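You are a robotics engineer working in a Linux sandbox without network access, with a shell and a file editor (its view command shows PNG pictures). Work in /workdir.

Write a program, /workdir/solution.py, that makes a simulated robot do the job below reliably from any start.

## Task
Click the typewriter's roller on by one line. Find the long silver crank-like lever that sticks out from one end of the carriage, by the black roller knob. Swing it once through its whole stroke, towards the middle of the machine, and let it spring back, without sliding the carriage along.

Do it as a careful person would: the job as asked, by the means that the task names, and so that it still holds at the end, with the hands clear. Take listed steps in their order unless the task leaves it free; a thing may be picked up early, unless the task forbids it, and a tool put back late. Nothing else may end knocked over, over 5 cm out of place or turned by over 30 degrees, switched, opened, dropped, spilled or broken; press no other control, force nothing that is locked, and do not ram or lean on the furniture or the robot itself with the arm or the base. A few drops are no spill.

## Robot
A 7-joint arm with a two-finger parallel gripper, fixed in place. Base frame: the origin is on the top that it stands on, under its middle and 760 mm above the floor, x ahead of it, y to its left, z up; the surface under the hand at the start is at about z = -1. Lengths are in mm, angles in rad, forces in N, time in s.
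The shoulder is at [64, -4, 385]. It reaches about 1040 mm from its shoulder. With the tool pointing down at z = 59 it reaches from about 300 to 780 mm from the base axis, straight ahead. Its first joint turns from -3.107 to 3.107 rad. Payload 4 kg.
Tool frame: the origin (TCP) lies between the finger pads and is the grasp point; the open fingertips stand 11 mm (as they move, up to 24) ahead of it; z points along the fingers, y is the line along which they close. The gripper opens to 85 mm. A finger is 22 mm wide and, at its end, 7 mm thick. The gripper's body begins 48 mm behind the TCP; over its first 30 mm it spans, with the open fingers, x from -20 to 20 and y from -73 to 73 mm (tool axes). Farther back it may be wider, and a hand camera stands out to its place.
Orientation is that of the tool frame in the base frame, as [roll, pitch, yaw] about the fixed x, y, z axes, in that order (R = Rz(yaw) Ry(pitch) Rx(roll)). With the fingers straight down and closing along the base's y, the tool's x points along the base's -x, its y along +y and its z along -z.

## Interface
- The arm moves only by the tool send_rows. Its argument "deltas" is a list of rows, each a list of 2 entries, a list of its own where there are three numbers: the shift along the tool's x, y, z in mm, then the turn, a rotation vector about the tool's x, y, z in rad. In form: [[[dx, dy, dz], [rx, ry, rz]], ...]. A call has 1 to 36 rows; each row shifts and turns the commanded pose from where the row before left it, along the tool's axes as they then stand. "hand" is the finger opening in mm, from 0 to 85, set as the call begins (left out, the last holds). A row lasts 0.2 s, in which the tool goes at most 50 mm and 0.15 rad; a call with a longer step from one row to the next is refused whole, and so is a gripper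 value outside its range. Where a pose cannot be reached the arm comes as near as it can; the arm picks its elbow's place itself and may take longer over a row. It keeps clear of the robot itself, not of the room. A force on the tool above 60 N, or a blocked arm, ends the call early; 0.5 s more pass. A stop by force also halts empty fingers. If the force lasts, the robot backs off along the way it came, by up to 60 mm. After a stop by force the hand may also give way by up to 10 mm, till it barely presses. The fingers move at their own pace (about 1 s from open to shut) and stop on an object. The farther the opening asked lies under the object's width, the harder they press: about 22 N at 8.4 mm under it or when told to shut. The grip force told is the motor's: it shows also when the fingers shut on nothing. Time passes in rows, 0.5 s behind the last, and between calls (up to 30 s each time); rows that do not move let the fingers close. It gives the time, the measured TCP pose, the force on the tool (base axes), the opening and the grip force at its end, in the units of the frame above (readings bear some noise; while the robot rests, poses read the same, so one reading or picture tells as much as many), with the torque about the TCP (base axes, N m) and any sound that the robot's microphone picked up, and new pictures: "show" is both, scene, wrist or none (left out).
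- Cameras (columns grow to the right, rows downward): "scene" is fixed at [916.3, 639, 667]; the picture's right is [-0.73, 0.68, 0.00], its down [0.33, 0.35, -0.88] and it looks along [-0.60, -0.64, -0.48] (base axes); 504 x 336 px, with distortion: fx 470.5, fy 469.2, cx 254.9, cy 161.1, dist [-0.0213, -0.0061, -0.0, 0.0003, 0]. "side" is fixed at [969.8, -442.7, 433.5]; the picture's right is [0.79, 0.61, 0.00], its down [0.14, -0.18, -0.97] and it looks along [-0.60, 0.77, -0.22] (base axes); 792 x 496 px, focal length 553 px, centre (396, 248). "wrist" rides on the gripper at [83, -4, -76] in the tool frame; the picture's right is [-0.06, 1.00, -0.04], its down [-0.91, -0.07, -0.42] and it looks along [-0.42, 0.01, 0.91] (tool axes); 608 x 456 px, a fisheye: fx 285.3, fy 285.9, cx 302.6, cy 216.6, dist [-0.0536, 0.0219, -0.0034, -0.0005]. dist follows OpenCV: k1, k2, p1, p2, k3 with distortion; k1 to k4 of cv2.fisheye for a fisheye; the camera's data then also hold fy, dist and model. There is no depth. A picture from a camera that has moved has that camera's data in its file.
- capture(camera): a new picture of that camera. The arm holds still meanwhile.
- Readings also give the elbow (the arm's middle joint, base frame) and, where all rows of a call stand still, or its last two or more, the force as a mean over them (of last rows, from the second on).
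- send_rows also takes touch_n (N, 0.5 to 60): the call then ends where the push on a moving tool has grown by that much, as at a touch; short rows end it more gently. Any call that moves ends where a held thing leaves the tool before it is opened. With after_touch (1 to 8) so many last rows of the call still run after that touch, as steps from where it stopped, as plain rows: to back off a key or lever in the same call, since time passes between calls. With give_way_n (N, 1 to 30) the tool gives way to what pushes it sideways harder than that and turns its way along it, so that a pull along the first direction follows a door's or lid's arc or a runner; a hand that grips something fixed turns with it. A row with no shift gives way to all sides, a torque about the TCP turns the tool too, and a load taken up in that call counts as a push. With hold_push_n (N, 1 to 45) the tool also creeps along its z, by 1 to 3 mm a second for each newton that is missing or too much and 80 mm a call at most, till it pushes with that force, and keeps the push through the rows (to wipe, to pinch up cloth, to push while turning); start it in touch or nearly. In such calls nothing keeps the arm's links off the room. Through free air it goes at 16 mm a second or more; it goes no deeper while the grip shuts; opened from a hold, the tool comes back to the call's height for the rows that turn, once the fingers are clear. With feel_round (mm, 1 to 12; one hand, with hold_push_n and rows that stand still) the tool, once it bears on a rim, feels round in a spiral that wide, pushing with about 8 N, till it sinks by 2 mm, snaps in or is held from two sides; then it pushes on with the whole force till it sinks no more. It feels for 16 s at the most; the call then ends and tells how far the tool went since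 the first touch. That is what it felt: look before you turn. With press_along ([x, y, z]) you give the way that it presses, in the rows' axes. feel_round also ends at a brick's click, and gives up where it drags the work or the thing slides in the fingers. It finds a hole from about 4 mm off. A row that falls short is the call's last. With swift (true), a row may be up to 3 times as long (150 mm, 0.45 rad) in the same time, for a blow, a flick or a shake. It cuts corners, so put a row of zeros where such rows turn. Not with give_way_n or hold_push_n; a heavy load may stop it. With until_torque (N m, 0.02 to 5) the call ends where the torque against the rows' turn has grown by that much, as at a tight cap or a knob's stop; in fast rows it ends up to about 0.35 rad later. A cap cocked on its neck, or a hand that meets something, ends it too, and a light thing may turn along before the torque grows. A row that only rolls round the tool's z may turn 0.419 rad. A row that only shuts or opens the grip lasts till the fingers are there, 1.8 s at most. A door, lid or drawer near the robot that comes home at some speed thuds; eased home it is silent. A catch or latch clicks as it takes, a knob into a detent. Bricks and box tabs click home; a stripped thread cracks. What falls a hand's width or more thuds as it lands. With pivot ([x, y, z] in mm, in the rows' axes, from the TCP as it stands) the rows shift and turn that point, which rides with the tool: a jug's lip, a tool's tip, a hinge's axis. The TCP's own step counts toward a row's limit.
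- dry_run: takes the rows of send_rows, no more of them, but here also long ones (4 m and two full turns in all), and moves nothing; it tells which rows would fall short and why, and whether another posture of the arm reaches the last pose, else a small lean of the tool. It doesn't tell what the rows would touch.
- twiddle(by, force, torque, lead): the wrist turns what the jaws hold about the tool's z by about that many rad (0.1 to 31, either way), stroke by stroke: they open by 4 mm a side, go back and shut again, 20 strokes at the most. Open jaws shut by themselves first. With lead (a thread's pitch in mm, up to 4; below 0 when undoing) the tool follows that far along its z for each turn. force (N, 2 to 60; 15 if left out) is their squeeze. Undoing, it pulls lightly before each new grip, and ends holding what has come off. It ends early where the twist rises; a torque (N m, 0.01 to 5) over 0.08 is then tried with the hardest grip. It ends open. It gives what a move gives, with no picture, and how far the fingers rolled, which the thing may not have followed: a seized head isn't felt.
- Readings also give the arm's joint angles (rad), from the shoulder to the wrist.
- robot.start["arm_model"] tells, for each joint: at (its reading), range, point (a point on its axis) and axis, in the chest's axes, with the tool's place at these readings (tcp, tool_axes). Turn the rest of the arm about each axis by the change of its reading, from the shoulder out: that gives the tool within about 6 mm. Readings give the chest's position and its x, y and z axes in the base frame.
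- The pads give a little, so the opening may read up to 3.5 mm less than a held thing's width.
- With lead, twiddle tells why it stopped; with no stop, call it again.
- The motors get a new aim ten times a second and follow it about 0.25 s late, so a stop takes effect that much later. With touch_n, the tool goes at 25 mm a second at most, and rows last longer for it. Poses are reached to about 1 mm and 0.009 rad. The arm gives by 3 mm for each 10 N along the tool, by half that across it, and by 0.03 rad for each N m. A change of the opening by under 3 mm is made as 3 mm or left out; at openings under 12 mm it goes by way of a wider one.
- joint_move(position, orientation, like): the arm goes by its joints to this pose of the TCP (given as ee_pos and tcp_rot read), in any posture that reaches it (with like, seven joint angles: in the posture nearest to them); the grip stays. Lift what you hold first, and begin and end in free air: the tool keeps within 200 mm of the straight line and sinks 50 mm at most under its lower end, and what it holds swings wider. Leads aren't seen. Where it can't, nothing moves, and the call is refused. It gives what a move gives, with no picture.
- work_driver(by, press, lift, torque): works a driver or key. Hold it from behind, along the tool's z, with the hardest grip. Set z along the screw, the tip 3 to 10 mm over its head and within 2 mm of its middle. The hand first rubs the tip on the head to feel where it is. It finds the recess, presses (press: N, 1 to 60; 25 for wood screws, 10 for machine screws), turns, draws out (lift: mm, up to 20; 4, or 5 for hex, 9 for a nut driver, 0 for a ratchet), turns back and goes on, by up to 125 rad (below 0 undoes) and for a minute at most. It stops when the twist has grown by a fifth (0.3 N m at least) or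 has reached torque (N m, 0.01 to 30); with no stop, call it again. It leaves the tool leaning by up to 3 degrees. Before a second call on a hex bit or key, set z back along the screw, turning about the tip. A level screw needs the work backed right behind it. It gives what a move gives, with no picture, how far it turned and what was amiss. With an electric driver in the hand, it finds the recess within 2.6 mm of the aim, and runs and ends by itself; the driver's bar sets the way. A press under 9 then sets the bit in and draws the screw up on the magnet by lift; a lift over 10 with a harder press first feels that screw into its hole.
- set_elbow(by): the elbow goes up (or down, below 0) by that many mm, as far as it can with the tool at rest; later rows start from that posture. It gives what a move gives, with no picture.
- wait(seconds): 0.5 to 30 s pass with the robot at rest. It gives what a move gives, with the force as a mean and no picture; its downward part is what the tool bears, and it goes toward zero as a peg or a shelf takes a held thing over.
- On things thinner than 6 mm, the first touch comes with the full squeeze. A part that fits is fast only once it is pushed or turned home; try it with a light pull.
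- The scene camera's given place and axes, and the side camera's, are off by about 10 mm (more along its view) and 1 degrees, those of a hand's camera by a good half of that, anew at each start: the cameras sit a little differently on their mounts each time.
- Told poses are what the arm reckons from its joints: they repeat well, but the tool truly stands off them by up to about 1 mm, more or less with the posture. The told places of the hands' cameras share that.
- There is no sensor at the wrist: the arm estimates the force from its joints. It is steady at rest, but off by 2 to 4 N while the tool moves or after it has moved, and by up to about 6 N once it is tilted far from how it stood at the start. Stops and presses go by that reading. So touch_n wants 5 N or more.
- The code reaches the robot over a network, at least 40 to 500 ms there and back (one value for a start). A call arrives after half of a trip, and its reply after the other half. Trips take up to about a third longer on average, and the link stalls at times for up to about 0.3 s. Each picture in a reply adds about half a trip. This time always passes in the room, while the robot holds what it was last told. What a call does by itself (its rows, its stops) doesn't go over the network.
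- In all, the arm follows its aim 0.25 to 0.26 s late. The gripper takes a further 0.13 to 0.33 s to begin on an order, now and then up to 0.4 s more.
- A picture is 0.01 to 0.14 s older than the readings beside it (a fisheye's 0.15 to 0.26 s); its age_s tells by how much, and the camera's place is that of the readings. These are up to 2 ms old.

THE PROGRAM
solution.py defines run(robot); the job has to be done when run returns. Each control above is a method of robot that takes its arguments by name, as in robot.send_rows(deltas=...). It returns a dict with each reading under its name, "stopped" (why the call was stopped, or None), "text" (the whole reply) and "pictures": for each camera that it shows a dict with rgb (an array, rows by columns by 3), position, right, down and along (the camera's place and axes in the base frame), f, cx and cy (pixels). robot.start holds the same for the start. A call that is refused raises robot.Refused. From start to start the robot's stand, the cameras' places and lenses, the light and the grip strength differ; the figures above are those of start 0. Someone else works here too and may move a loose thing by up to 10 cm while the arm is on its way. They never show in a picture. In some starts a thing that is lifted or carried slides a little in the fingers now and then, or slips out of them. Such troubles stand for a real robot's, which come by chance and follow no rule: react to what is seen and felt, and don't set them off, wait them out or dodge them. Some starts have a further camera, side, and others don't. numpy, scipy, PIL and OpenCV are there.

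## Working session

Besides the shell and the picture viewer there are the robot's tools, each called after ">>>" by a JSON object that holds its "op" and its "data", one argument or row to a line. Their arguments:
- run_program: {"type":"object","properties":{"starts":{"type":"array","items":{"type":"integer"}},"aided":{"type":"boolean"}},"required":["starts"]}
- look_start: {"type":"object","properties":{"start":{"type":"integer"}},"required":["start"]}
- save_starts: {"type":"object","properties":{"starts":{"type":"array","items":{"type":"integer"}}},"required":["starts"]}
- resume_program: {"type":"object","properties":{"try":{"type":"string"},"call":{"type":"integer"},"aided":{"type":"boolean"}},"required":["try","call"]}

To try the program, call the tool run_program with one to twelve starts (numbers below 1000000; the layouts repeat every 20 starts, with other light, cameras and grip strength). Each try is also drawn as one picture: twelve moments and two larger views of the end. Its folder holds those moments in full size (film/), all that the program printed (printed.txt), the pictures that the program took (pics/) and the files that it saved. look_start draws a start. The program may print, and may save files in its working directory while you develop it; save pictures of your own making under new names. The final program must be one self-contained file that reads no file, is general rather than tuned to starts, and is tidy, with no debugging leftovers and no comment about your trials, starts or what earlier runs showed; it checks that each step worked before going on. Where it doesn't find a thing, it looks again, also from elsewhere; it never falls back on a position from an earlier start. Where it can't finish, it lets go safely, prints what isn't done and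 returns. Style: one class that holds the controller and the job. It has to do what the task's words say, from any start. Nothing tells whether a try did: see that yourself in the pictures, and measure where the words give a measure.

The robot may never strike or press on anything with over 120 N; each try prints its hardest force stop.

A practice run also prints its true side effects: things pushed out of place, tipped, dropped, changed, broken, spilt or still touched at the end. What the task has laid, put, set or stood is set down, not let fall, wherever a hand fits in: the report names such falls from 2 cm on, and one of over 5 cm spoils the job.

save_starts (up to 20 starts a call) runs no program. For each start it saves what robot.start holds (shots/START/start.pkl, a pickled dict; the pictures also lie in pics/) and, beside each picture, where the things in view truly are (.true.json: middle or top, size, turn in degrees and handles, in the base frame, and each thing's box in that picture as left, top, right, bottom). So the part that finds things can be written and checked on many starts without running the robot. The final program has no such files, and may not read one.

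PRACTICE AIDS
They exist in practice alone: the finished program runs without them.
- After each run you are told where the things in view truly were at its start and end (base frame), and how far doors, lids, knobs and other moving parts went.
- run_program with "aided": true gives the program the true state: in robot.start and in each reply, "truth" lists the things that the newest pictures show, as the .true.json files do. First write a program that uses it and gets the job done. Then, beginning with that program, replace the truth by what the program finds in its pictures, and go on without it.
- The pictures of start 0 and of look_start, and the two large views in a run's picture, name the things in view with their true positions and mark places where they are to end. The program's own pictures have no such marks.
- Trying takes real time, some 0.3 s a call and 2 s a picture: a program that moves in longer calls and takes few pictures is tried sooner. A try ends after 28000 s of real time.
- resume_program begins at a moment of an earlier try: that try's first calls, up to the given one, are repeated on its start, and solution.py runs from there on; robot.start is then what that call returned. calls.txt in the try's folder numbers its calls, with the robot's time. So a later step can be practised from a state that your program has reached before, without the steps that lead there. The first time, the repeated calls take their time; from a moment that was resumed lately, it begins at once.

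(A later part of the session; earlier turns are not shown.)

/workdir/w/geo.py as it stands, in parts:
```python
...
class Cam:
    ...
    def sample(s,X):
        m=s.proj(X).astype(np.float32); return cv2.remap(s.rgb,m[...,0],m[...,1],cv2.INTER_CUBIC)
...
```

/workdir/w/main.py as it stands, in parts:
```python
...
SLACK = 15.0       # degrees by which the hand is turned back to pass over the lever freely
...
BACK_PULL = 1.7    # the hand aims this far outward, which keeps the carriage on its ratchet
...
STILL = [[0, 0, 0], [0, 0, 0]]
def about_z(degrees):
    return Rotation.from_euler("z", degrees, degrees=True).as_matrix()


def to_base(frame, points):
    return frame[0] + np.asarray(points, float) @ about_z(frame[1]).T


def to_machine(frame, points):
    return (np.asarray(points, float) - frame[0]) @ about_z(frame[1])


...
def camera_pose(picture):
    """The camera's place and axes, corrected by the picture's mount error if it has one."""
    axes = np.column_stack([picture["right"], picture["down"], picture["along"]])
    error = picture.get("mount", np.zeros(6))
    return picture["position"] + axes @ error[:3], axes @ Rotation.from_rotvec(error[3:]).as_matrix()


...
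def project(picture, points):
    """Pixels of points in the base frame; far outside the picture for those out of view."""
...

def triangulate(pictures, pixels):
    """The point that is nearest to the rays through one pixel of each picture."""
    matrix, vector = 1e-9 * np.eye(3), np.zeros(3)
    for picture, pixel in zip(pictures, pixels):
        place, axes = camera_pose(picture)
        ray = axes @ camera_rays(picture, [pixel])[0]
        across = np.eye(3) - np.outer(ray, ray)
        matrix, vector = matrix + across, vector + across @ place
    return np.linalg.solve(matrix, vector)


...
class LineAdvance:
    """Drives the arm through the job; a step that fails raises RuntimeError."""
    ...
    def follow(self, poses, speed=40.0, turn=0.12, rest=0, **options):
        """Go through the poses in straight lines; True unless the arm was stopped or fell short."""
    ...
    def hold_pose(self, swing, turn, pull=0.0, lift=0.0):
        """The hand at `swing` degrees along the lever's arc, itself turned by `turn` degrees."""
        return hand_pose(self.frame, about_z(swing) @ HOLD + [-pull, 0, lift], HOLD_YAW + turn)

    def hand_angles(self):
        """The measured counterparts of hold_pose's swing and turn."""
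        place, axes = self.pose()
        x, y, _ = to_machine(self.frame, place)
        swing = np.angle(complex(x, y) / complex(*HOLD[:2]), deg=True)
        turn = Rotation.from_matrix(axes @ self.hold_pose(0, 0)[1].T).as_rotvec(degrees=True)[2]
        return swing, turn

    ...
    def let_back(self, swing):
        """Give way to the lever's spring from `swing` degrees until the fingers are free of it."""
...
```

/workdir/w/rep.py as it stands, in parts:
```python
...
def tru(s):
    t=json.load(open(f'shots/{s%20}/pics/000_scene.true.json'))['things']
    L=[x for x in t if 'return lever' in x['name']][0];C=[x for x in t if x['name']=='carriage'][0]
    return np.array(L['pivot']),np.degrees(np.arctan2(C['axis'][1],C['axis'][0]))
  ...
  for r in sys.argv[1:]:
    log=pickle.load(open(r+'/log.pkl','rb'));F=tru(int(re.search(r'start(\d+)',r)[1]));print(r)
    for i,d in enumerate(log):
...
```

View /workdir/w/a.png

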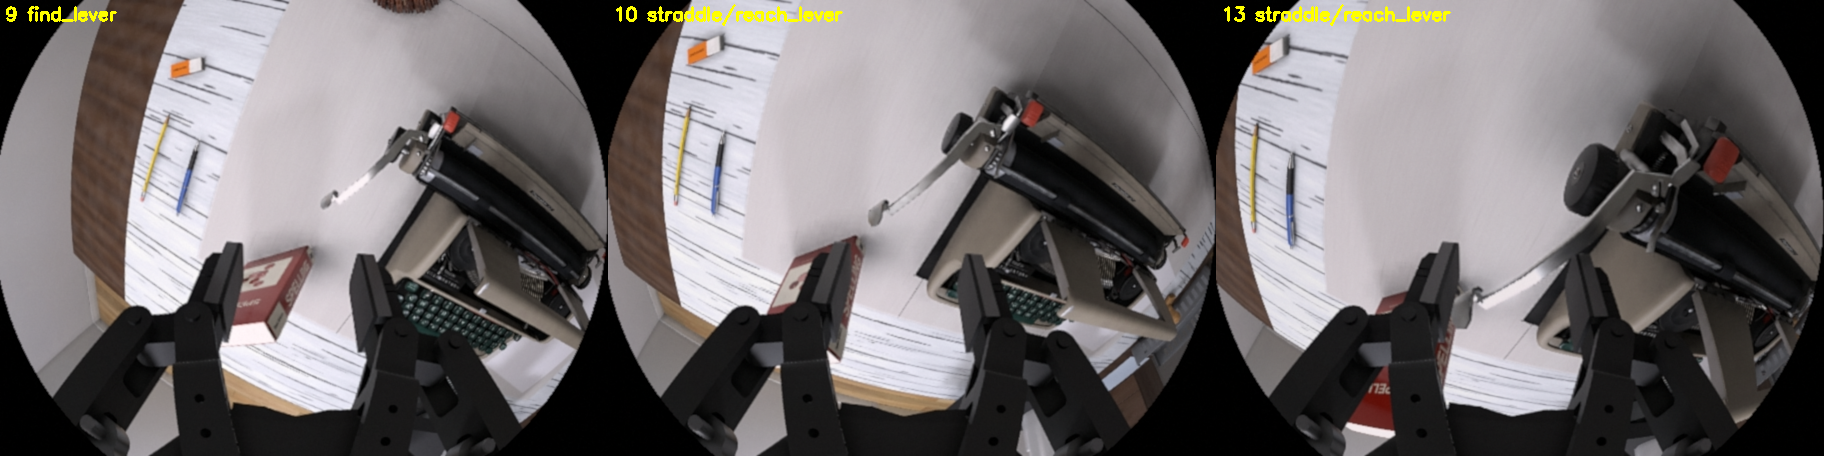

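```bash
cd /workdir && cat w/geo.py | head -60; cat > w/top.py <<'E'
import sys; sys.path.insert(0,'w')
from rep import *
r=sys.argv[1];log=pickle.load(open(r+'/log.pkl','rb'));F=tru(int(re.search(r'start(\d+)',r)[1]))
ims=[]
S=6
for a in sys.argv[2:]:
    i,z=a.split(':');d=log[int(i)];p={**d['pictures']['wrist'],'mount':log[-1]['mount']}
    x,y=np.meshgrid(np.arange(-65,45,1/S),np.arange(20,-110,-1/S))
    im=sample(p,p['rgb'],to_base(F,np.dstack([x,y,np.full_like(x,float(z))])))[:,:,::-1].copy()
    im=(255*(im/255.)**0.7).astype(np.uint8)
    for gx in range(-60,45,10):
        cv2.putText(im,str(gx),((gx+65)*S-10,12),0,0.4,(255,0,0),1)
        for gy in range(-100,20,10): cv2.circle(im,((gx+65)*S,(20-gy)*S),1,(255,0,0),-1)
    for gy in range(-100,20,10): cv2.putText(im,str(gy),(0,(20-gy)*S),0,0.4,(255,0,0),1)
    cv2.putText(im,a,(500,760),0,0.6,(0,255,255),2)
    ims.append(im)
cv2.imwrite('w/a.png',np.hstack(ims))
E
python3 w/top.py runs/011_start12 13:5 10:5 10:-8
```

```text
import numpy as np,cv2,pickle
from scipy.spatial.transform import Rotation as Rot
from scipy.optimize import least_squares
def rz(a): return Rot.from_euler('z',a).as_matrix()
class Cam:
    def __init__(s,p):
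        s.rgb=p['rgb']; s.c0=np.array(p['position'],float); s.R0=Rot.from_matrix(np.array([p['right'],p['down'],p['along']]).T).as_matrix()
        s.K=np.array([[p['f'],0,p['cx']],[0,p.get('fy',p['f']),p['cy']],[0,0,1.]]); s.fish=p.get('model')=='fisheye'; s.D=np.array(p.get('dist',np.zeros(5)),float)
        s.fix(np.zeros(6))
    def fix(s,e):
        s.c=s.c0+s.R0@e[:3]; s.R=s.R0@Rot.from_rotvec(e[3:6]).as_matrix(); return s
    def proj(s,X):
        X=np.asarray(X,float); q=(X-s.c)@s.R
        if s.fish:
            r=np.hypot(q[...,0],q[...,1])+1e-9; t=np.arctan2(r,q[...,2]); t2=t*t; k=s.D
            g=t*(1+t2*(k[0]+t2*(k[1]+t2*(k[2]+t2*k[3]))))/r
        else:
            r2=(q[...,0]**2+q[...,1]**2)/q[...,2]**2; g=(1+s.D[0]*r2+s.D[1]*r2*r2)/q[...,2]
        return np.stack([q[...,0]*g*s.K[0,0]+s.K[0,2],q[...,1]*g*s.K[1,1]+s.K[1,2]],-1)
    def loc(s,uv):
        uv=np.asarray(uv,float).reshape(-1,1,2)
        n=(cv2.fisheye.undistortPoints(uv,s.K,s.D) if s.fish else cv2.undistortPoints(uv,s.K,s.D)).reshape(-1,2)
        d=np.c_[n,np.ones(len(n))]; return d/np.linalg.norm(d,axis=1)[:,None]
    def ray(s,uv): return s.loc(uv)@s.R.T
    def sample(s,X):
        m=s.proj(X).astype(np.float32); return cv2.remap(s.rgb,m[...,0],m[...,1],cv2.INTER_CUBIC)
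def tri(cs,ds):
    A=np.zeros((3,3));b=np.zeros(3)
    for c,d in zip(cs,ds):
        M=np.eye(3)-np.outer(d,d);A+=M;b+=M@c
    return np.linalg.solve(A,b)
def calibrate(cams,verbose=True):
    sift=cv2.SIFT_create(contrastThreshold=0.02,enable_precise_upscale=True); F=[]
    for c in cams:
        g=cv2.cvtColor(c.rgb,cv2.COLOR_RGB2GRAY); m=np.zeros_like(g); cv2.circle(m,(int(c.K[0,2]),int(c.K[1,2])),280,255,-1); m[300:]=0
        k,d=sift.detectAndCompute(g,m); F.append((c.loc([x.pt for x in k]),d))
    M=[]
    for i in range(len(cams)):
        for j in range(i):
            if np.linalg.norm(cams[i].c0-cams[j].c0)<25: continue
            for a,b in cv2.BFMatcher().knnMatch(F[i][1],F[j][1],k=2):
                if a.distance<0.7*b.distance: M.append((i,j,F[i][0][a.queryIdx],F[j][0][a.trainIdx]))
    I,J,A,B=map(np.array,zip(*M))
    def res(e):
        for c in cams:c.fix(e)
        C=np.array([c.c for c in cams]);R=np.array([c.R for c in cams])
        a=np.einsum('nij,nj->ni',R[I],A);b=np.einsum('nij,nj->ni',R[J],B);t=C[I]-C[J]
        na=np.cross(t,a);nb=np.cross(t,b)
        return 280*np.sum(na*b,1)/np.sqrt((na**2).sum(1)+(nb**2).sum(1))
    ok=np.abs(res(np.zeros(6)))<15
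    I,J,A,B=I[ok],J[ok],A[ok],B[ok]
    e=np.zeros(6)
    for fs in(3,0.3):
        r=least_squares(lambda e:np.r_[res(e),e[:3]/5*.2,e[3:]/.01*.2],e,loss='cauchy',f_scale=fs,x_scale=[1,1,1,.003,.003,.003]); e=r.x
    q=res(e)
    if verbose: print(len(I),'med',np.median(np.abs(q)),e[:3].round(2),np.degrees(e[3:]).round(2),'sd',(np.sqrt(np.diag(np.linalg.inv(r.jac.T@r.jac)))*.3*[1,1,1,57,57,57]).round(2))
    return e
```

View /workdir/w/a.png

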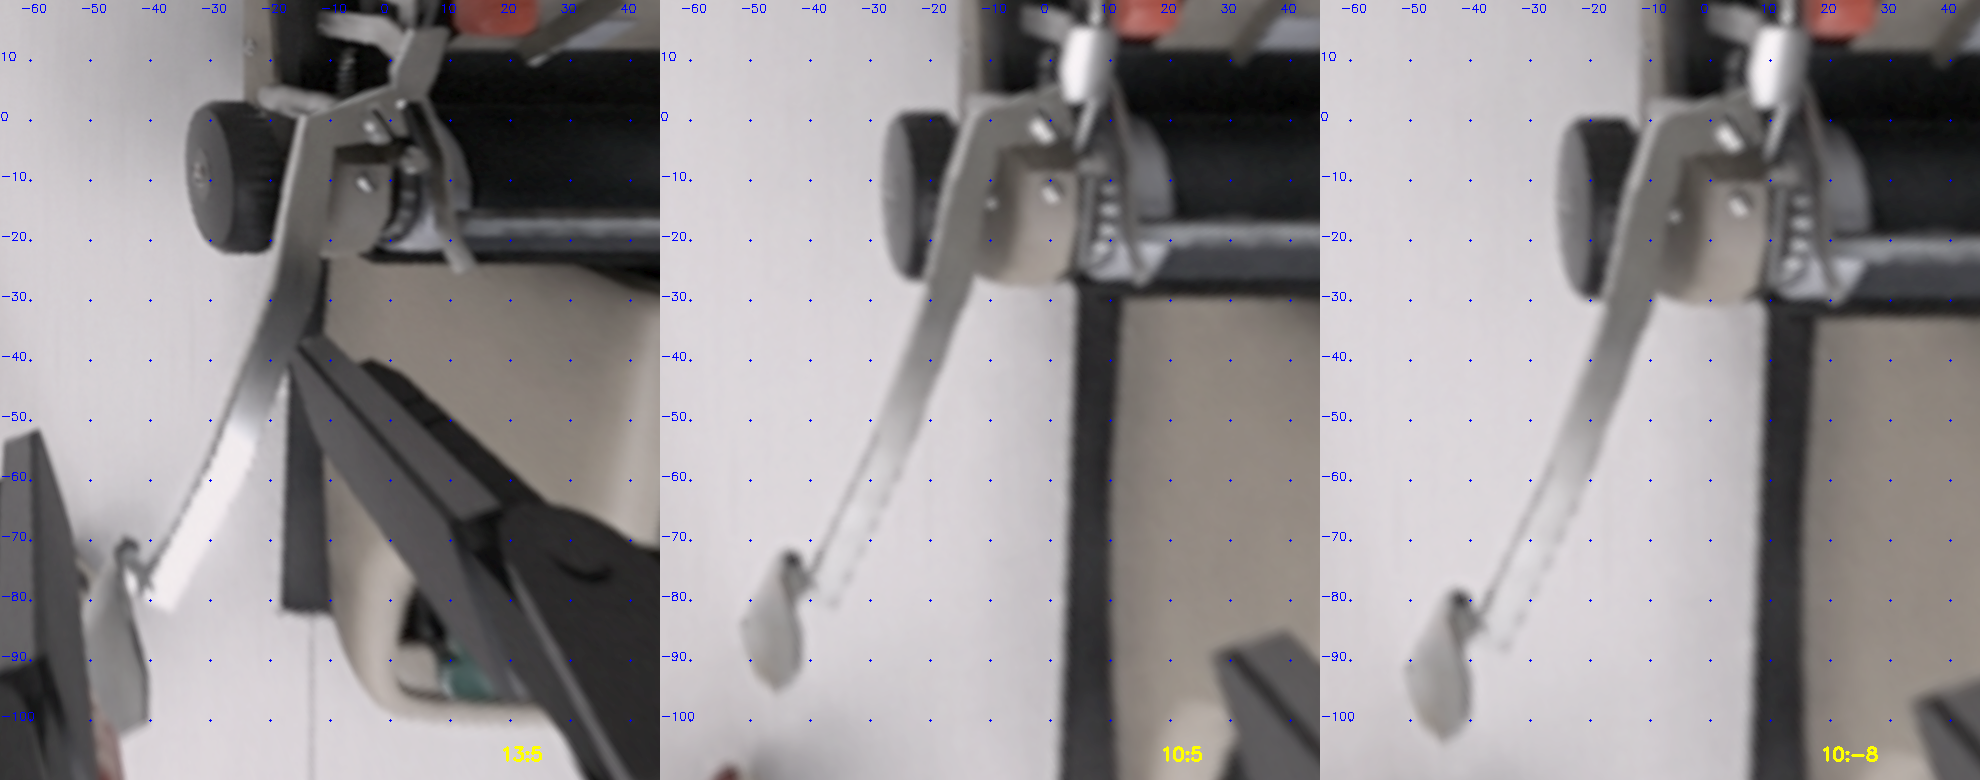

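```bash
cd /workdir && cat > w/mk.py <<'E'
"""mk.py run call expfile : solution.py = main + frame of that run + experiment"""
import sys,pickle,numpy as np
log=pickle.load(open(f'runs/{sys.argv[1]}/log.pkl','rb'));d=log[int(sys.argv[2])]
pre=f'''
FRAME=(np.array({d['frame'][0].tolist()}),{float(d['frame'][1])});MOUNT=np.array({d['mount'].tolist()})
def show(job,d,tag=''):
    t={{x['name']:x for x in d.get('truth',[])}};g=lambda n:t.get(n,{{}}).get('now')
    job.reading=d
    print(tag,d['t'],'w',d['gripper_width'],'gf',d['gripper_force'],'sw %.1f tu %.1f'%job.hand_angles(),'F',(np.array(d['wrist_force'])@about_z(FRAME[1])).round(0),'M',d['moment'][2],'|',g('carriage return lever'),g('carriage'),g('platen knob'),d['stopped'] or '',[l for l in d['text'].split('\\n') if 'heard' in l] or '')
'''
open('solution.py','w').write(open('w/main.py').read()+pre+open(sys.argv[3]).read())
E
cat > w/x1.py <<'E'
def run(robot):
    job=LineAdvance(robot);job.frame=FRAME
    show(job,robot.start,'start')
    job.aim=job.hold_pose(0,-SLACK)
    for turn in (-7,-5,-3,-1):
        job.follow([job.hold_pose(0,turn,BACK_PULL)],turn=0.15);show(job,job.reading,'step')
    print(robot.dry_run(deltas=[STILL]).keys())
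    for k in range(22):
        show(job,robot.capture(camera='wrist'))
E
python3 w/mk.py 011_start12 13 w/x1.py
```

```text
(no output)
```

>>> {"op": "resume_program", "data": {
  "try": "011_start12",
  "call": 13,
  "aided": true
}}

```text
start 12: the program crashed; ended at 41 s after 6 calls; force stops 0; side effects: return lever is still touched; picture: runs/012_start12/film.png
truly, at the start (base frame, mm): carriage return lever middle [494.0, 453.0, 137.0], turned to -0.0 degrees (shut 0.0, open 30.0); carriage middle [535.0, 277.0, 97.0], slid to -59.0 (shut -102.0, open 101.0); ribbon cover lid middle [468.0, 225.0, 170.0], turned to 88.2 degrees (shut 0.0, open 89.0); paper bail middle [507.0, 276.0, 126.0], turned to -0.0 degrees (shut 0.0, open 70.0); thin ribbon spool middle [464.0, 319.0, 106.0], turned to -0.0 degrees (shut 0.0, open 360.0); line start margin stop middle [565.0, 403.0, 138.0], slid to 0.0 (shut 0.0, open 51.0); paper guide middle [552.0, 373.0, 123.0], slid to 12.0 (shut 0.0, open 30.0); carriage release lever middle [554.0, 412.0, 126.0], turned to -0.0 degrees (shut 0.0, open 16.0); thin spool ribbon middle [483.0, 274.0, 101.0], turned to -0.0 degrees (shut 0.0, open 10.0); platen knob middle [510.0, 280.0, 104.0], turned to 0.0 degrees (shut 0.0, open 360.0); letter q type bar middle [453.0, 295.0, 83.0], turned to 0.1 degrees (shut 0.0, open 131.0); letter a type bar middle [451.0, 293.0, 81.0], turned to 0.1 degrees (shut 0.0, open 131.0); two type bar middle [449.0, 291.0, 79.0], turned to 0.1 degrees (shut 0.0, open 130.0); letter z type bar middle [447.0, 289.0, 77.0], turned to 0.1 degrees (shut 0.0, open 129.0); ribbon carrier middle [480.0, 224.0, 97.0], slid to -0.0 (shut 0.0, open 12.0); letter w type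 bar middle [445.0, 287.0, 75.0], turned to 0.1 degrees (shut 0.0, open 129.0)
truly, at the end (base frame, mm): carriage return lever middle [493.0, 452.0, 137.0], turned to 0.9 degrees (shut 0.0, open 30.0); carriage middle [535.0, 277.0, 97.0], slid to -59.0 (shut -102.0, open 101.0); line spacing lever middle [532.0, 410.0, 124.0], turned to 0.0 degrees (shut 0.0, open 28.0); carriage release lever middle [554.0, 412.0, 126.0], turned to -0.0 degrees (shut 0.0, open 16.0); line start margin stop middle [565.0, 403.0, 138.0], slid to 0.0 (shut 0.0, open 51.0); paper guide middle [552.0, 373.0, 123.0], slid to 12.0 (shut 0.0, open 30.0); thin ribbon spool middle [464.0, 319.0, 106.0], turned to -0.0 degrees (shut 0.0, open 360.0); letter q type bar middle [453.0, 295.0, 83.0], turned to 0.2 degrees (shut 0.0, open 131.0); backspace key middle [379.0, 342.0, 58.0], slid to -0.0 (shut 0.0, open 13.0); letter a type bar middle [451.0, 293.0, 81.0], turned to 0.2 degrees (shut 0.0, open 131.0); two type bar middle [449.0, 291.0, 79.0], turned to 0.2 degrees (shut 0.0, open 130.0); paper bail middle [507.0, 276.0, 126.0], turned to -0.0 degrees (shut 0.0, open 70.0); platen knob middle [510.0, 280.0, 104.0], turned to 0.0 degrees (shut 0.0, open 360.0); letter z type bar middle [447.0, 289.0, 77.0], turned to 0.2 degrees (shut 0.0, open 129.0); letter w type bar middle [445.0, 287.0, 75.0], turned to 0.2 degrees (shut 0.0, open 129.0); thin spool ribbon middle [483.0, 274.0, 101.0], turned to -0.0 degrees (shut 0.0, open 10.0)
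truly, parts that move: carriage return lever turns from 0 (shut) to 30 (open) degrees: -0 at the start, -0 to 1.1 on the way, 0.9 at the end; carriage slides from -102 (shut) to 101 (open) mm: -59 at the start, -59 to -59 on the way, -59 at the end; ribbon cover lid turns from 0 (shut) to 89 (open) degrees: 88.2 at the start, 88.2 to 88.2 on the way, 88.2 at the end; paper bail turns from 0 (shut) to 70 (open) degrees: -0 at the start, -0 to -0 on the way, -0 at the end; thin ribbon spool turns from 0 (shut) to 360 (open) degrees: -0 at the start, -0 to -0 on the way, -0 at the end; line start margin stop slides from 0 (shut) to 51 (open) mm: 0 at the start, 0 to 0 on the way, 0 at the end; paper guide slides from 0 (shut) to 30 (open) mm: 12 at the start, 12 to 12 on the way, 12 at the end; carriage release lever turns from 0 (shut) to 16 (open) degrees: -0 at the start, -0 to -0 on the way, -0 at the end
start 37.8 w 48.3 gf 0.0 sw 0.1 tu -14.9 F [-1. -3.  1.] M 0.1 | -0.0 -59.0 0.0  
step 38.6 w 48.3 gf 0.1 sw -1.3 tu -7.2 F [ 0. -2.  1.] M 0.12 | -0.0 -59.0 0.0  
step 39.5 w 48.3 gf 0.0 sw -1.4 tu -5.0 F [-1. -3.  0.] M -0.04 | -0.0 -59.0 0.0  
step 40.2 w 48.3 gf 0.8 sw -1.1 tu -3.1 F [-1. -3.  1.] M -0.2 | -0.0 -59.0 0.0  
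step 41.1 w 49.0 gf 1.6 sw 0.1 tu -1.7 F [ 2. -6.  2.] M -0.65 | 1.1 -59.0 0.0  
dict_keys(['stopped', 'text', 'every row is in reach', 'truth', 'pictures'])
Traceback (most recent call last):
  File "solution.py", line 540, in run
    show(job,robot.capture(camera='wrist'))
    ~~~~^^^^^^^^^^^^^^^^^^^^^^^^^^^^^^^^^^^
  File "solution.py", line 531, in show
    print(tag,d['t'],'w',d['gripper_width'],'gf',d['gripper_force'],'sw %.1f tu %.1f'%job.hand_angles(),'F',(np.array(d['wrist_force'])@about_z(FRAME[1])).round(0),'M',d['moment'][2],'|',g('carriage return lever'),g('carriage'),g('platen knob'),d['stopped'] or '',[l for l in d['text'].split('\n') if 'heard' in l] or '')
              ~^^^^^
KeyError: 't'
```

```bash
cd /workdir && cat > w/x1.py <<'E'
def run(robot):
    job=LineAdvance(robot);job.frame=FRAME
    show(job,robot.start,'start')
    for k in range(24):
        show(job,robot.wait(seconds=0.5))
E
python3 w/mk.py 011_start12 13 w/x1.py
```

```text
(no output)
```

>>> {"op": "resume_program", "data": {
  "try": "011_start12",
  "call": 17,
  "aided": true
}}

```text
start 12: the program ran to its end; ended at 69 s after 24 calls; force stops 0; side effects: return lever is still touched; picture: runs/013_start12/film.png
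truly, at the start (base frame, mm): carriage return lever middle [494.0, 453.0, 137.0], turned to -0.0 degrees (shut 0.0, open 30.0); carriage middle [535.0, 277.0, 97.0], slid to -59.0 (shut -102.0, open 101.0); ribbon cover lid middle [468.0, 225.0, 170.0], turned to 88.2 degrees (shut 0.0, open 89.0); paper bail middle [507.0, 276.0, 126.0], turned to -0.0 degrees (shut 0.0, open 70.0); thin ribbon spool middle [464.0, 319.0, 106.0], turned to -0.0 degrees (shut 0.0, open 360.0); line start margin stop middle [565.0, 403.0, 138.0], slid to 0.0 (shut 0.0, open 51.0); paper guide middle [552.0, 373.0, 123.0], slid to 12.0 (shut 0.0, open 30.0); carriage release lever middle [554.0, 412.0, 126.0], turned to -0.0 degrees (shut 0.0, open 16.0); thin spool ribbon middle [483.0, 274.0, 101.0], turned to -0.0 degrees (shut 0.0, open 10.0); platen knob middle [510.0, 280.0, 104.0], turned to 0.0 degrees (shut 0.0, open 360.0); letter q type bar middle [453.0, 295.0, 83.0], turned to 0.1 degrees (shut 0.0, open 131.0); letter a type bar middle [451.0, 293.0, 81.0], turned to 0.1 degrees (shut 0.0, open 131.0); two type bar middle [449.0, 291.0, 79.0], turned to 0.1 degrees (shut 0.0, open 130.0); letter z type bar middle [447.0, 289.0, 77.0], turned to 0.1 degrees (shut 0.0, open 129.0); ribbon carrier middle [480.0, 224.0, 97.0], slid to -0.0 (shut 0.0, open 12.0); letter w type bar middle [445.0, 287.0, 75.0], turned to 0.1 degrees (shut 0.0, open 129.0)
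truly, at the end (base frame, mm): carriage return lever middle [493.0, 453.0, 137.0], turned to 2.3 degrees (shut 0.0, open 30.0); carriage middle [536.0, 279.0, 97.0], slid to -59.0 (shut -102.0, open 101.0); line spacing lever middle [532.0, 412.0, 124.0], turned to 0.0 degrees (shut 0.0, open 28.0); carriage release lever middle [554.0, 414.0, 126.0], turned to -0.0 degrees (shut 0.0, open 16.0); line start margin stop middle [566.0, 405.0, 138.0], slid to 0.0 (shut 0.0, open 51.0); paper guide middle [553.0, 375.0, 123.0], slid to 12.0 (shut 0.0, open 30.0); thin ribbon spool middle [465.0, 321.0, 106.0], turned to -0.0 degrees (shut 0.0, open 360.0); letter q type bar middle [454.0, 297.0, 83.0], turned to 0.2 degrees (shut 0.0, open 131.0); letter a type bar middle [452.0, 295.0, 81.0], turned to 0.2 degrees (shut 0.0, open 131.0); backspace key middle [380.0, 344.0, 58.0], slid to -0.0 (shut 0.0, open 13.0); two type bar middle [450.0, 293.0, 79.0], turned to 0.2 degrees (shut 0.0, open 130.0); paper bail middle [508.0, 278.0, 126.0], turned to -0.0 degrees (shut 0.0, open 70.0); platen knob middle [511.0, 282.0, 104.0], turned to 1.3 degrees (shut 0.0, open 360.0); letter z type bar middle [448.0, 291.0, 77.0], turned to 0.2 degrees (shut 0.0, open 129.0); thin spool ribbon middle [483.0, 276.0, 101.0], turned to -0.0 degrees (shut 0.0, open 10.0); letter w type bar middle [446.0, 289.0, 75.0], turned to 0.2 degrees (shut 0.0, open 129.0)
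truly, parts that move: carriage return lever turns from 0 (shut) to 30 (open) degrees: -0 at the start, -0 to 2.3 on the way, 2.3 at the end; carriage slides from -102 (shut) to 101 (open) mm: -59 at the start, -59 to -59 on the way, -59 at the end; ribbon cover lid turns from 0 (shut) to 89 (open) degrees: 88.2 at the start, 88.2 to 88.2 on the way, 88.2 at the end; paper bail turns from 0 (shut) to 70 (open) degrees: -0 at the start, -0 to -0 on the way, -0 at the end; thin ribbon spool turns from 0 (shut) to 360 (open) degrees: -0 at the start, -0 to -0 on the way, -0 at the end; line start margin stop slides from 0 (shut) to 51 (open) mm: 0 at the start, 0 to 0 on the way, 0 at the end; paper guide slides from 0 (shut) to 30 (open) mm: 12 at the start, 12 to 12 on the way, 12 at the end; carriage release lever turns from 0 (shut) to 16 (open) degrees: -0 at the start, -0 to -0 on the way, -0 at the end
start 42.6 w 52.0 gf 1.2 sw -1.4 tu -2.1 F [ 3. -5. -0.] M -0.17 | -0.0 -59.0 0.0  
 43.7 w 49.3 gf 0.0 sw -0.8 tu -2.2 F [ 0. -3.  0.] M -0.19 | 0.5 -59.0 1.3  
 44.8 w 47.3 gf 10.9 sw -0.2 tu -2.3 F [ 7. -6.  3.] M -0.63 | 1.4 -59.0 1.3  
 45.9 w 47.3 gf 10.4 sw -0.2 tu -2.3 F [ 7. -6.  3.] M -0.67 | 1.5 -59.0 1.3  
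 47.0 w 47.3 gf 9.8 sw -0.2 tu -2.2 F [ 7. -6.  3.] M -0.65 | 1.5 -59.0 1.3  
 48.1 w 47.3 gf 10.4 sw -0.2 tu -2.2 F [ 7. -6.  3.] M -0.65 | 1.6 -59.0 1.3  
 49.2 w 46.9 gf 10.7 sw -0.4 tu -2.2 F [ 7. -5.  3.] M -0.64 | 1.6 -59.0 1.3  
 50.3 w 46.9 gf 10.0 sw -0.4 tu -2.2 F [ 6. -5.  3.] M -0.63 | 1.6 -59.0 1.3  
 51.4 w 46.9 gf 10.4 sw -0.4 tu -2.2 F [ 7. -5.  3.] M -0.65 | 1.7 -59.0 1.3  
 52.5 w 46.9 gf 10.0 sw -0.4 tu -2.2 F [ 6. -5.  3.] M -0.61 | 1.7 -59.0 1.3  
 53.6 w 46.9 gf 9.5 sw -0.5 tu -2.2 F [ 6. -5.  3.] M -0.63 | 1.7 -59.0 1.3  
 54.8 w 46.9 gf 9.4 sw -0.6 tu -2.2 F [ 6. -5.  3.] M -0.61 | 1.7 -59.0 1.3  
 55.9 w 46.9 gf 8.8 sw -0.5 tu -2.2 F [ 6. -4.  2.] M -0.64 | 1.9 -59.0 1.3  
 57.0 w 46.9 gf 8.5 sw -0.6 tu -2.1 F [ 6. -4.  2.] M -0.62 | 1.9 -59.0 1.3  
 58.1 w 46.9 gf 9.1 sw -0.6 tu -2.1 F [ 6. -4.  1.] M -0.61 | 1.9 -59.0 1.3  
 59.2 w 46.9 gf 8.6 sw -0.6 tu -2.1 F [ 6. -4.  1.] M -0.59 | 1.9 -59.0 1.3  
 60.3 w 46.9 gf 9.5 sw -0.7 tu -2.1 F [ 6. -4.  1.] M -0.59 | 1.9 -59.0 1.3  
 61.4 w 46.9 gf 9.5 sw -0.7 tu -2.1 F [ 5. -4.  1.] M -0.59 | 1.9 -59.0 1.3  
 62.5 w 46.9 gf 9.3 sw -0.8 tu -2.1 F [ 6. -4.  1.] M -0.58 | 1.9 -59.0 1.3  
 63.6 w 46.9 gf 9.0 sw -0.8 tu -2.1 F [ 5. -4.  1.] M -0.56 | 1.9 -59.0 1.3  
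 64.7 w 46.9 gf 9.2 sw -0.8 tu -2.1 F [ 5. -4.  1.] M -0.56 | 2.0 -59.0 1.3  
 65.8 w 46.9 gf 8.8 sw -0.8 tu -1.9 F [ 5. -4.  1.] M -0.56 | 2.0 -59.0 1.3  
 66.9 w 46.9 gf 0.4 sw -0.8 tu -1.9 F [ 3. -6. -0.] M -0.53 | 2.1 -59.0 1.3  
 68.0 w 46.2 gf 8.6 sw -0.6 tu -1.9 F [ 2. -6.  2.] M -0.48 | 2.3 -59.0 1.3  
 69.1 w 46.2 gf 8.2 sw -0.7 tu -1.9 F [ 2. -6.  2.] M -0.49 | 2.3 -59.0 1.3
```

```bash
cd /workdir && cat > w/x2.py <<'E'
def run(robot):
    global HOLD
    job=LineAdvance(robot);job.frame=FRAME
    show(job,robot.start,'start')
    job.aim=job.hold_pose(0,-SLACK)
    H0=HOLD.copy()
    for s,dz in ((8,0),(6,0),(4,0),(2,0),(4,3)):
        HOLD=H0+[0.42*s,0.91*s,dz]
        job.follow([job.hold_pose(0,-SLACK)]);job.follow([job.hold_pose(0,-7)]);show(job,job.reading,f'== s {s} dz {dz}')
        turn,swing,bearing,m0=-7,0,False,job.reading['moment'][2]
        while swing<4 and turn<8:
            step=3 if bearing else 2;turn+=step
            job.follow([job.hold_pose(swing+step*bearing,turn,BACK_PULL)],turn=0.03);show(job,job.reading,'step')
            swing=job.hand_angles()[0];bearing|=m0-job.reading['moment'][2]>0.4
        job.let_back(swing)
E
python3 w/mk.py 011_start12 13 w/x2.py
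```

```text
(no output)
```

>>> {"op": "resume_program", "data": {
  "try": "011_start12",
  "call": 13,
  "aided": true
}}

```text
start 12: the program ran to its end; ended at 107 s after 51 calls; force stops 0; side effects: the hand isn't clear of return lever; picture: runs/014_start12/film.png
truly, at the start (base frame, mm): carriage return lever middle [494.0, 453.0, 137.0], turned to -0.0 degrees (shut 0.0, open 30.0); carriage middle [535.0, 277.0, 97.0], slid to -59.0 (shut -102.0, open 101.0); ribbon cover lid middle [468.0, 225.0, 170.0], turned to 88.2 degrees (shut 0.0, open 89.0); paper bail middle [507.0, 276.0, 126.0], turned to -0.0 degrees (shut 0.0, open 70.0); thin ribbon spool middle [464.0, 319.0, 106.0], turned to -0.0 degrees (shut 0.0, open 360.0); line start margin stop middle [565.0, 403.0, 138.0], slid to 0.0 (shut 0.0, open 51.0); paper guide middle [552.0, 373.0, 123.0], slid to 12.0 (shut 0.0, open 30.0); carriage release lever middle [554.0, 412.0, 126.0], turned to -0.0 degrees (shut 0.0, open 16.0); thin spool ribbon middle [483.0, 274.0, 101.0], turned to -0.0 degrees (shut 0.0, open 10.0); platen knob middle [510.0, 280.0, 104.0], turned to 0.0 degrees (shut 0.0, open 360.0); letter q type bar middle [453.0, 295.0, 83.0], turned to 0.1 degrees (shut 0.0, open 131.0); letter a type bar middle [451.0, 293.0, 81.0], turned to 0.1 degrees (shut 0.0, open 131.0); two type bar middle [449.0, 291.0, 79.0], turned to 0.1 degrees (shut 0.0, open 130.0); letter z type bar middle [447.0, 289.0, 77.0], turned to 0.1 degrees (shut 0.0, open 129.0); ribbon carrier middle [480.0, 224.0, 97.0], slid to -0.0 (shut 0.0, open 12.0); letter w type bar middle [445.0, 287.0, 75.0], turned to 0.1 degrees (shut 0.0, open 129.0)
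truly, at the end (base frame, mm): carriage return lever middle [493.0, 456.0, 137.0], turned to -0.0 degrees (shut 0.0, open 30.0); carriage middle [535.0, 280.0, 97.0], slid to -59.0 (shut -102.0, open 101.0); line spacing lever middle [531.0, 412.0, 124.0], turned to 0.0 degrees (shut 0.0, open 28.0); carriage release lever middle [553.0, 415.0, 126.0], turned to -0.0 degrees (shut 0.0, open 16.0); line start margin stop middle [565.0, 406.0, 138.0], slid to 0.0 (shut 0.0, open 51.0); paper guide middle [552.0, 376.0, 123.0], slid to 12.0 (shut 0.0, open 30.0); thin ribbon spool middle [464.0, 321.0, 106.0], turned to -0.0 degrees (shut 0.0, open 360.0); letter q type bar middle [453.0, 298.0, 83.0], turned to 0.2 degrees (shut 0.0, open 131.0); paper bail middle [507.0, 279.0, 126.0], turned to -0.0 degrees (shut 0.0, open 70.0); platen knob middle [510.0, 283.0, 104.0], turned to 6.5 degrees (shut 0.0, open 360.0); letter a type bar middle [451.0, 296.0, 81.0], turned to 0.2 degrees (shut 0.0, open 131.0); two type bar middle [449.0, 294.0, 79.0], turned to 0.2 degrees (shut 0.0, open 130.0); thin spool ribbon middle [483.0, 276.0, 101.0], turned to -0.0 degrees (shut 0.0, open 10.0); letter z type bar middle [447.0, 292.0, 77.0], turned to 0.2 degrees (shut 0.0, open 129.0); backspace key middle [379.0, 344.0, 58.0], slid to -0.0 (shut 0.0, open 13.0); letter w type bar middle [445.0, 289.0, 75.0], turned to 0.2 degrees (shut 0.0, open 129.0)
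truly, parts that move: carriage return lever turns from 0 (shut) to 30 (open) degrees: -0 at the start, -0 to 9 on the way, -0 at the end; carriage slides from -102 (shut) to 101 (open) mm: -59 at the start, -59 to -59 on the way, -59 at the end; ribbon cover lid turns from 0 (shut) to 89 (open) degrees: 88.2 at the start, 88.2 to 88.2 on the way, 88.2 at the end; paper bail turns from 0 (shut) to 70 (open) degrees: -0 at the start, -0 to -0 on the way, -0 at the end; thin ribbon spool turns from 0 (shut) to 360 (open) degrees: -0 at the start, -0 to -0 on the way, -0 at the end; line start margin stop slides from 0 (shut) to 51 (open) mm: 0 at the start, 0 to 0 on the way, 0 at the end; paper guide slides from 0 (shut) to 30 (open) mm: 12 at the start, 12 to 12 on the way, 12 at the end; carriage release lever turns from 0 (shut) to 16 (open) degrees: -0 at the start, -0 to -0 on the way, -0 at the end
0 1.9  
step 60.1 w 48.3 gf 1.0 sw 0.7 tu 2.1 F [ 5. -9.  2.] M -0.66 | 2.4 -59.0 1.9  
step 61.1 w 48.3 gf 1.7 sw 3.5 tu 5.1 F [ 1. -7. -1.] M -0.49 | 5.5 -59.0 2.9  
step 62.1 w 48.3 gf 2.0 sw 6.1 tu 8.0 F [ 1. -5.  2.] M -0.53 | 8.5 -59.0 6.0  
== s 4 dz 0 67.8 w 47.9 gf 0.1 sw -0.2 tu -7.3 F [-3. -4. -1.] M -0.02 | -0.0 -59.0 6.0  
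step 68.8 w 47.9 gf 0.0 sw -1.8 tu -5.0 F [ 0. -4. -0.] M -0.09 | -0.0 -59.0 6.0  
step 69.8 w 47.9 gf 0.4 sw -2.3 tu -3.1 F [ 1. -7.  2.] M -0.11 | -0.0 -59.0 6.0  
step 71.0 w 49.0 gf 3.4 sw -1.9 tu -1.8 F [ 3. -7.  0.] M -0.5 | 0.3 -59.0 6.0  
step 72.0 w 49.3 gf 3.3 sw 0.6 tu 1.2 F [ 2. -4. -0.] M -0.46 | 3.2 -59.0 6.0  
step 73.0 w 49.3 gf 4.1 sw 3.5 tu 4.2 F [ 1. -5.  0.] M -0.52 | 6.1 -59.0 6.0  
step 74.0 w 49.3 gf 3.5 sw 5.8 tu 7.1 F [ 1. -6.  2.] M -0.67 | 9.0 -59.0 6.5  
== s 2 dz 0 79.4 w 49.0 gf 0.1 sw -0.8 tu -7.0 F [-1. -3.  2.] M 0.02 | -0.0 -59.0 6.5  
step 80.4 w 49.0 gf 0.0 sw -1.7 tu -5.1 F [ 0. -3. -1.] M 0.07 | -0.0 -59.0 6.5  
step 81.4 w 49.0 gf 0.7 sw -2.6 tu -3.1 F [ 3. -4.  0.] M -0.2 | -0.0 -59.0 6.5  
step 83.1 w 52.4 gf 0.2 sw -2.7 tu -1.5 F [ 2. -6. -1.] M -0.14 | -0.0 -59.0 6.5  
step 84.7 w 44.9 gf 6.4 sw -1.0 tu -0.6 F [ 7. -4.  2.] M -0.72 | 1.7 -59.0 6.5  
step 86.1 w 43.9 gf 1.9 sw 1.2 tu 2.1 F [ 1. -3.  1.] M -0.26 | 3.3 -59.0 6.5 stopped in row 2: the held thing left the tool; the commanded pose is now the measured one 
step 87.7 w 44.9 gf 3.6 sw 2.5 tu 4.4 F [ 2. -6.  4.] M -0.35 | 4.8 -59.0 6.5 stopped in row 2: the held thing left the tool; the commanded pose is now the measured one 
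step 89.1 w 43.9 gf 1.1 sw 2.2 tu 5.6 F [-0. -3.  1.] M -0.26 | 3.0 -59.0 6.5 stopped in row 2: the held thing left the tool; the commanded pose is now the measured one 
== s 4 dz 3 94.7 w 47.3 gf 0.1 sw -0.4 tu -6.6 F [-0. -4. -1.] M -0.14 | -0.0 -59.0 6.5  
step 95.7 w 47.3 gf 0.0 sw -2.2 tu -4.7 F [-1. -3. -1.] M -0.1 | -0.0 -59.0 6.5  
step 96.7 w 47.3 gf 0.2 sw -3.6 tu -2.7 F [-0. -5. -1.] M -0.06 | -0.0 -59.0 6.5  
step 97.7 w 47.6 gf 1.4 sw -3.0 tu -0.9 F [ 4. -7.  2.] M -0.19 | -0.0 -59.0 6.5  
step 98.7 w 47.6 gf 1.7 sw -2.2 tu 1.0 F [ 4. -6.  2.] M -0.16 | -0.0 -59.0 6.5  
step 99.8 w 47.3 gf 0.9 sw -1.6 tu 3.2 F [ 4. -4.  0.] M -0.18 | -0.0 -59.0 6.5  
step 100.8 w 47.3 gf 0.7 sw -1.1 tu 4.8 F [ 3. -4.  2.] M -0.17 | -0.0 -59.0 6.5  
step 101.8 w 47.6 gf 1.5 sw 0.1 tu 6.7 F [ 5. -5.  2.] M -0.57 | 1.3 -59.0 6.5  
step 102.9 w 47.6 gf 1.5 sw 2.7 tu 9.9 F [ 3. -3. -1.] M -0.39 | 4.4 -59.0 6.5
```

```bash
cd /workdir && head -24 runs/014_start12/printed.txt; cat > w/side.py <<'E'
import sys; sys.path.insert(0,'w')
from rep import *
r=sys.argv[1];log=pickle.load(open(r+'/log.pkl','rb'));F=tru(int(re.search(r'start(\d+)',r)[1]))
ims=[]
for i in map(int,sys.argv[2:]):
    p={**log[i]['pictures']['wrist'],'mount':log[-1]['mount']}
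    c=to_machine(F,camera_pose(p)[0]);T=np.array([-44,-79,6.]);v=(T-c)/np.linalg.norm(T-c)
    rr=np.cross(v,[0,1,0]);rr/=np.linalg.norm(rr);dd=np.cross(v,rr)
    a,b=np.meshgrid(*[np.arange(-20,20,1/11)]*2)
    im=cv2.remap(p['rgb'],project(p,to_base(F,T+a[...,None]*rr+b[...,None]*dd)).astype(np.float32),None,cv2.INTER_CUBIC)[:,:,::-1].copy()
    cv2.putText(im,f'{i} v={v.round(2)}',(5,20),0,0.6,(0,0,255),2);ims.append(im)
while len(ims)%4: ims.append(ims[0]*0)
cv2.imwrite('w/a.png',np.vstack([np.hstack(ims[i:i+4]) for i in range(0,len(ims),4)]))
E
python3 w/side.py runs/011_start12 4 5 6 7 8 9 10 13
```

```text
start 37.8 w 48.3 gf 0.0 sw 0.1 tu -14.9 F [-1. -3.  1.] M 0.1 | -0.0 -59.0 0.0  
== s 8 dz 0 39.6 w 48.3 gf 0.1 sw -0.3 tu -7.0 F [-1. -2. -1.] M -0.06 | -0.0 -59.0 0.0  
step 40.6 w 48.3 gf 0.1 sw -1.4 tu -5.0 F [ 0. -4.  0.] M -0.12 | -0.0 -59.0 0.0  
step 41.6 w 48.3 gf 1.3 sw -1.7 tu -3.3 F [ 3. -5.  1.] M -0.13 | -0.0 -59.0 0.0  
step 42.6 w 49.3 gf 3.0 sw -1.4 tu -1.8 F [ 5. -7.  2.] M -0.45 | 0.3 -59.0 0.0  
step 44.8 w 48.3 gf 0.0 sw -1.0 tu -0.2 F [-0. -3. -1.] M -0.05 | -0.0 -59.0 0.0 stopped in row 2: the held thing left the tool; the commanded pose is now the measured one 
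step 45.8 w 49.3 gf 1.1 sw 0.5 tu 2.7 F [5. 0. 1.] M -0.36 | 1.9 -59.0 0.0  
step 47.6 w 50.7 gf 0.0 sw 0.7 tu 4.9 F [3. 2. 1.] M -0.14 | 0.8 -59.0 1.2  
step 49.1 w 46.2 gf 3.2 sw 2.8 tu 6.5 F [ 7.  4. -1.] M -0.45 | 2.6 -59.0 1.2  
step 50.1 w 45.9 gf 2.1 sw 4.6 tu 8.1 F [5. 3. 1.] M -0.46 | 4.2 -59.0 1.7  
== s 6 dz 0 55.0 w 47.9 gf 0.1 sw 0.2 tu -7.0 F [-1. -2. -2.] M 0.0 | -0.0 -59.0 1.9  
step 56.0 w 47.9 gf 0.0 sw -1.4 tu -5.3 F [ 1. -3. -1.] M -0.11 | -0.0 -59.0 1.9  
step 57.1 w 47.9 gf 0.2 sw -2.0 tu -3.1 F [ 1. -6.  1.] M -0.11 | -0.0 -59.0 1.9  
step 58.1 w 47.9 gf 0.4 sw -1.5 tu -1.4 F [ 3. -8.  0.] M -0.17 | -0.0 -59.0 1.9  
step 59.1 w 48.3 gf 0.7 sw -1.0 tu 0.1 F [ 2. -7.  2.] M -0.31 | 0.6 -59.0 1.9  
step 60.1 w 48.3 gf 1.0 sw 0.7 tu 2.1 F [ 5. -9.  2.] M -0.66 | 2.4 -59.0 1.9  
step 61.1 w 48.3 gf 1.7 sw 3.5 tu 5.1 F [ 1. -7. -1.] M -0.49 | 5.5 -59.0 2.9  
step 62.1 w 48.3 gf 2.0 sw 6.1 tu 8.0 F [ 1. -5.  2.] M -0.53 | 8.5 -59.0 6.0  
== s 4 dz 0 67.8 w 47.9 gf 0.1 sw -0.2 tu -7.3 F [-3. -4. -1.] M -0.02 | -0.0 -59.0 6.0  
step 68.8 w 47.9 gf 0.0 sw -1.8 tu -5.0 F [ 0. -4. -0.] M -0.09 | -0.0 -59.0 6.0  
step 69.8 w 47.9 gf 0.4 sw -2.3 tu -3.1 F [ 1. -7.  2.] M -0.11 | -0.0 -59.0 6.0  
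step 71.0 w 49.0 gf 3.4 sw -1.9 tu -1.8 F [ 3. -7.  0.] M -0.5 | 0.3 -59.0 6.0  
step 72.0 w 49.3 gf 3.3 sw 0.6 tu 1.2 F [ 2. -4. -0.] M -0.46 | 3.2 -59.0 6.0  
step 73.0 w 49.3 gf 4.1 sw 3.5 tu 4.2 F [ 1. -5.  0.] M -0.52 | 6.1 -59.0 6.0  
```

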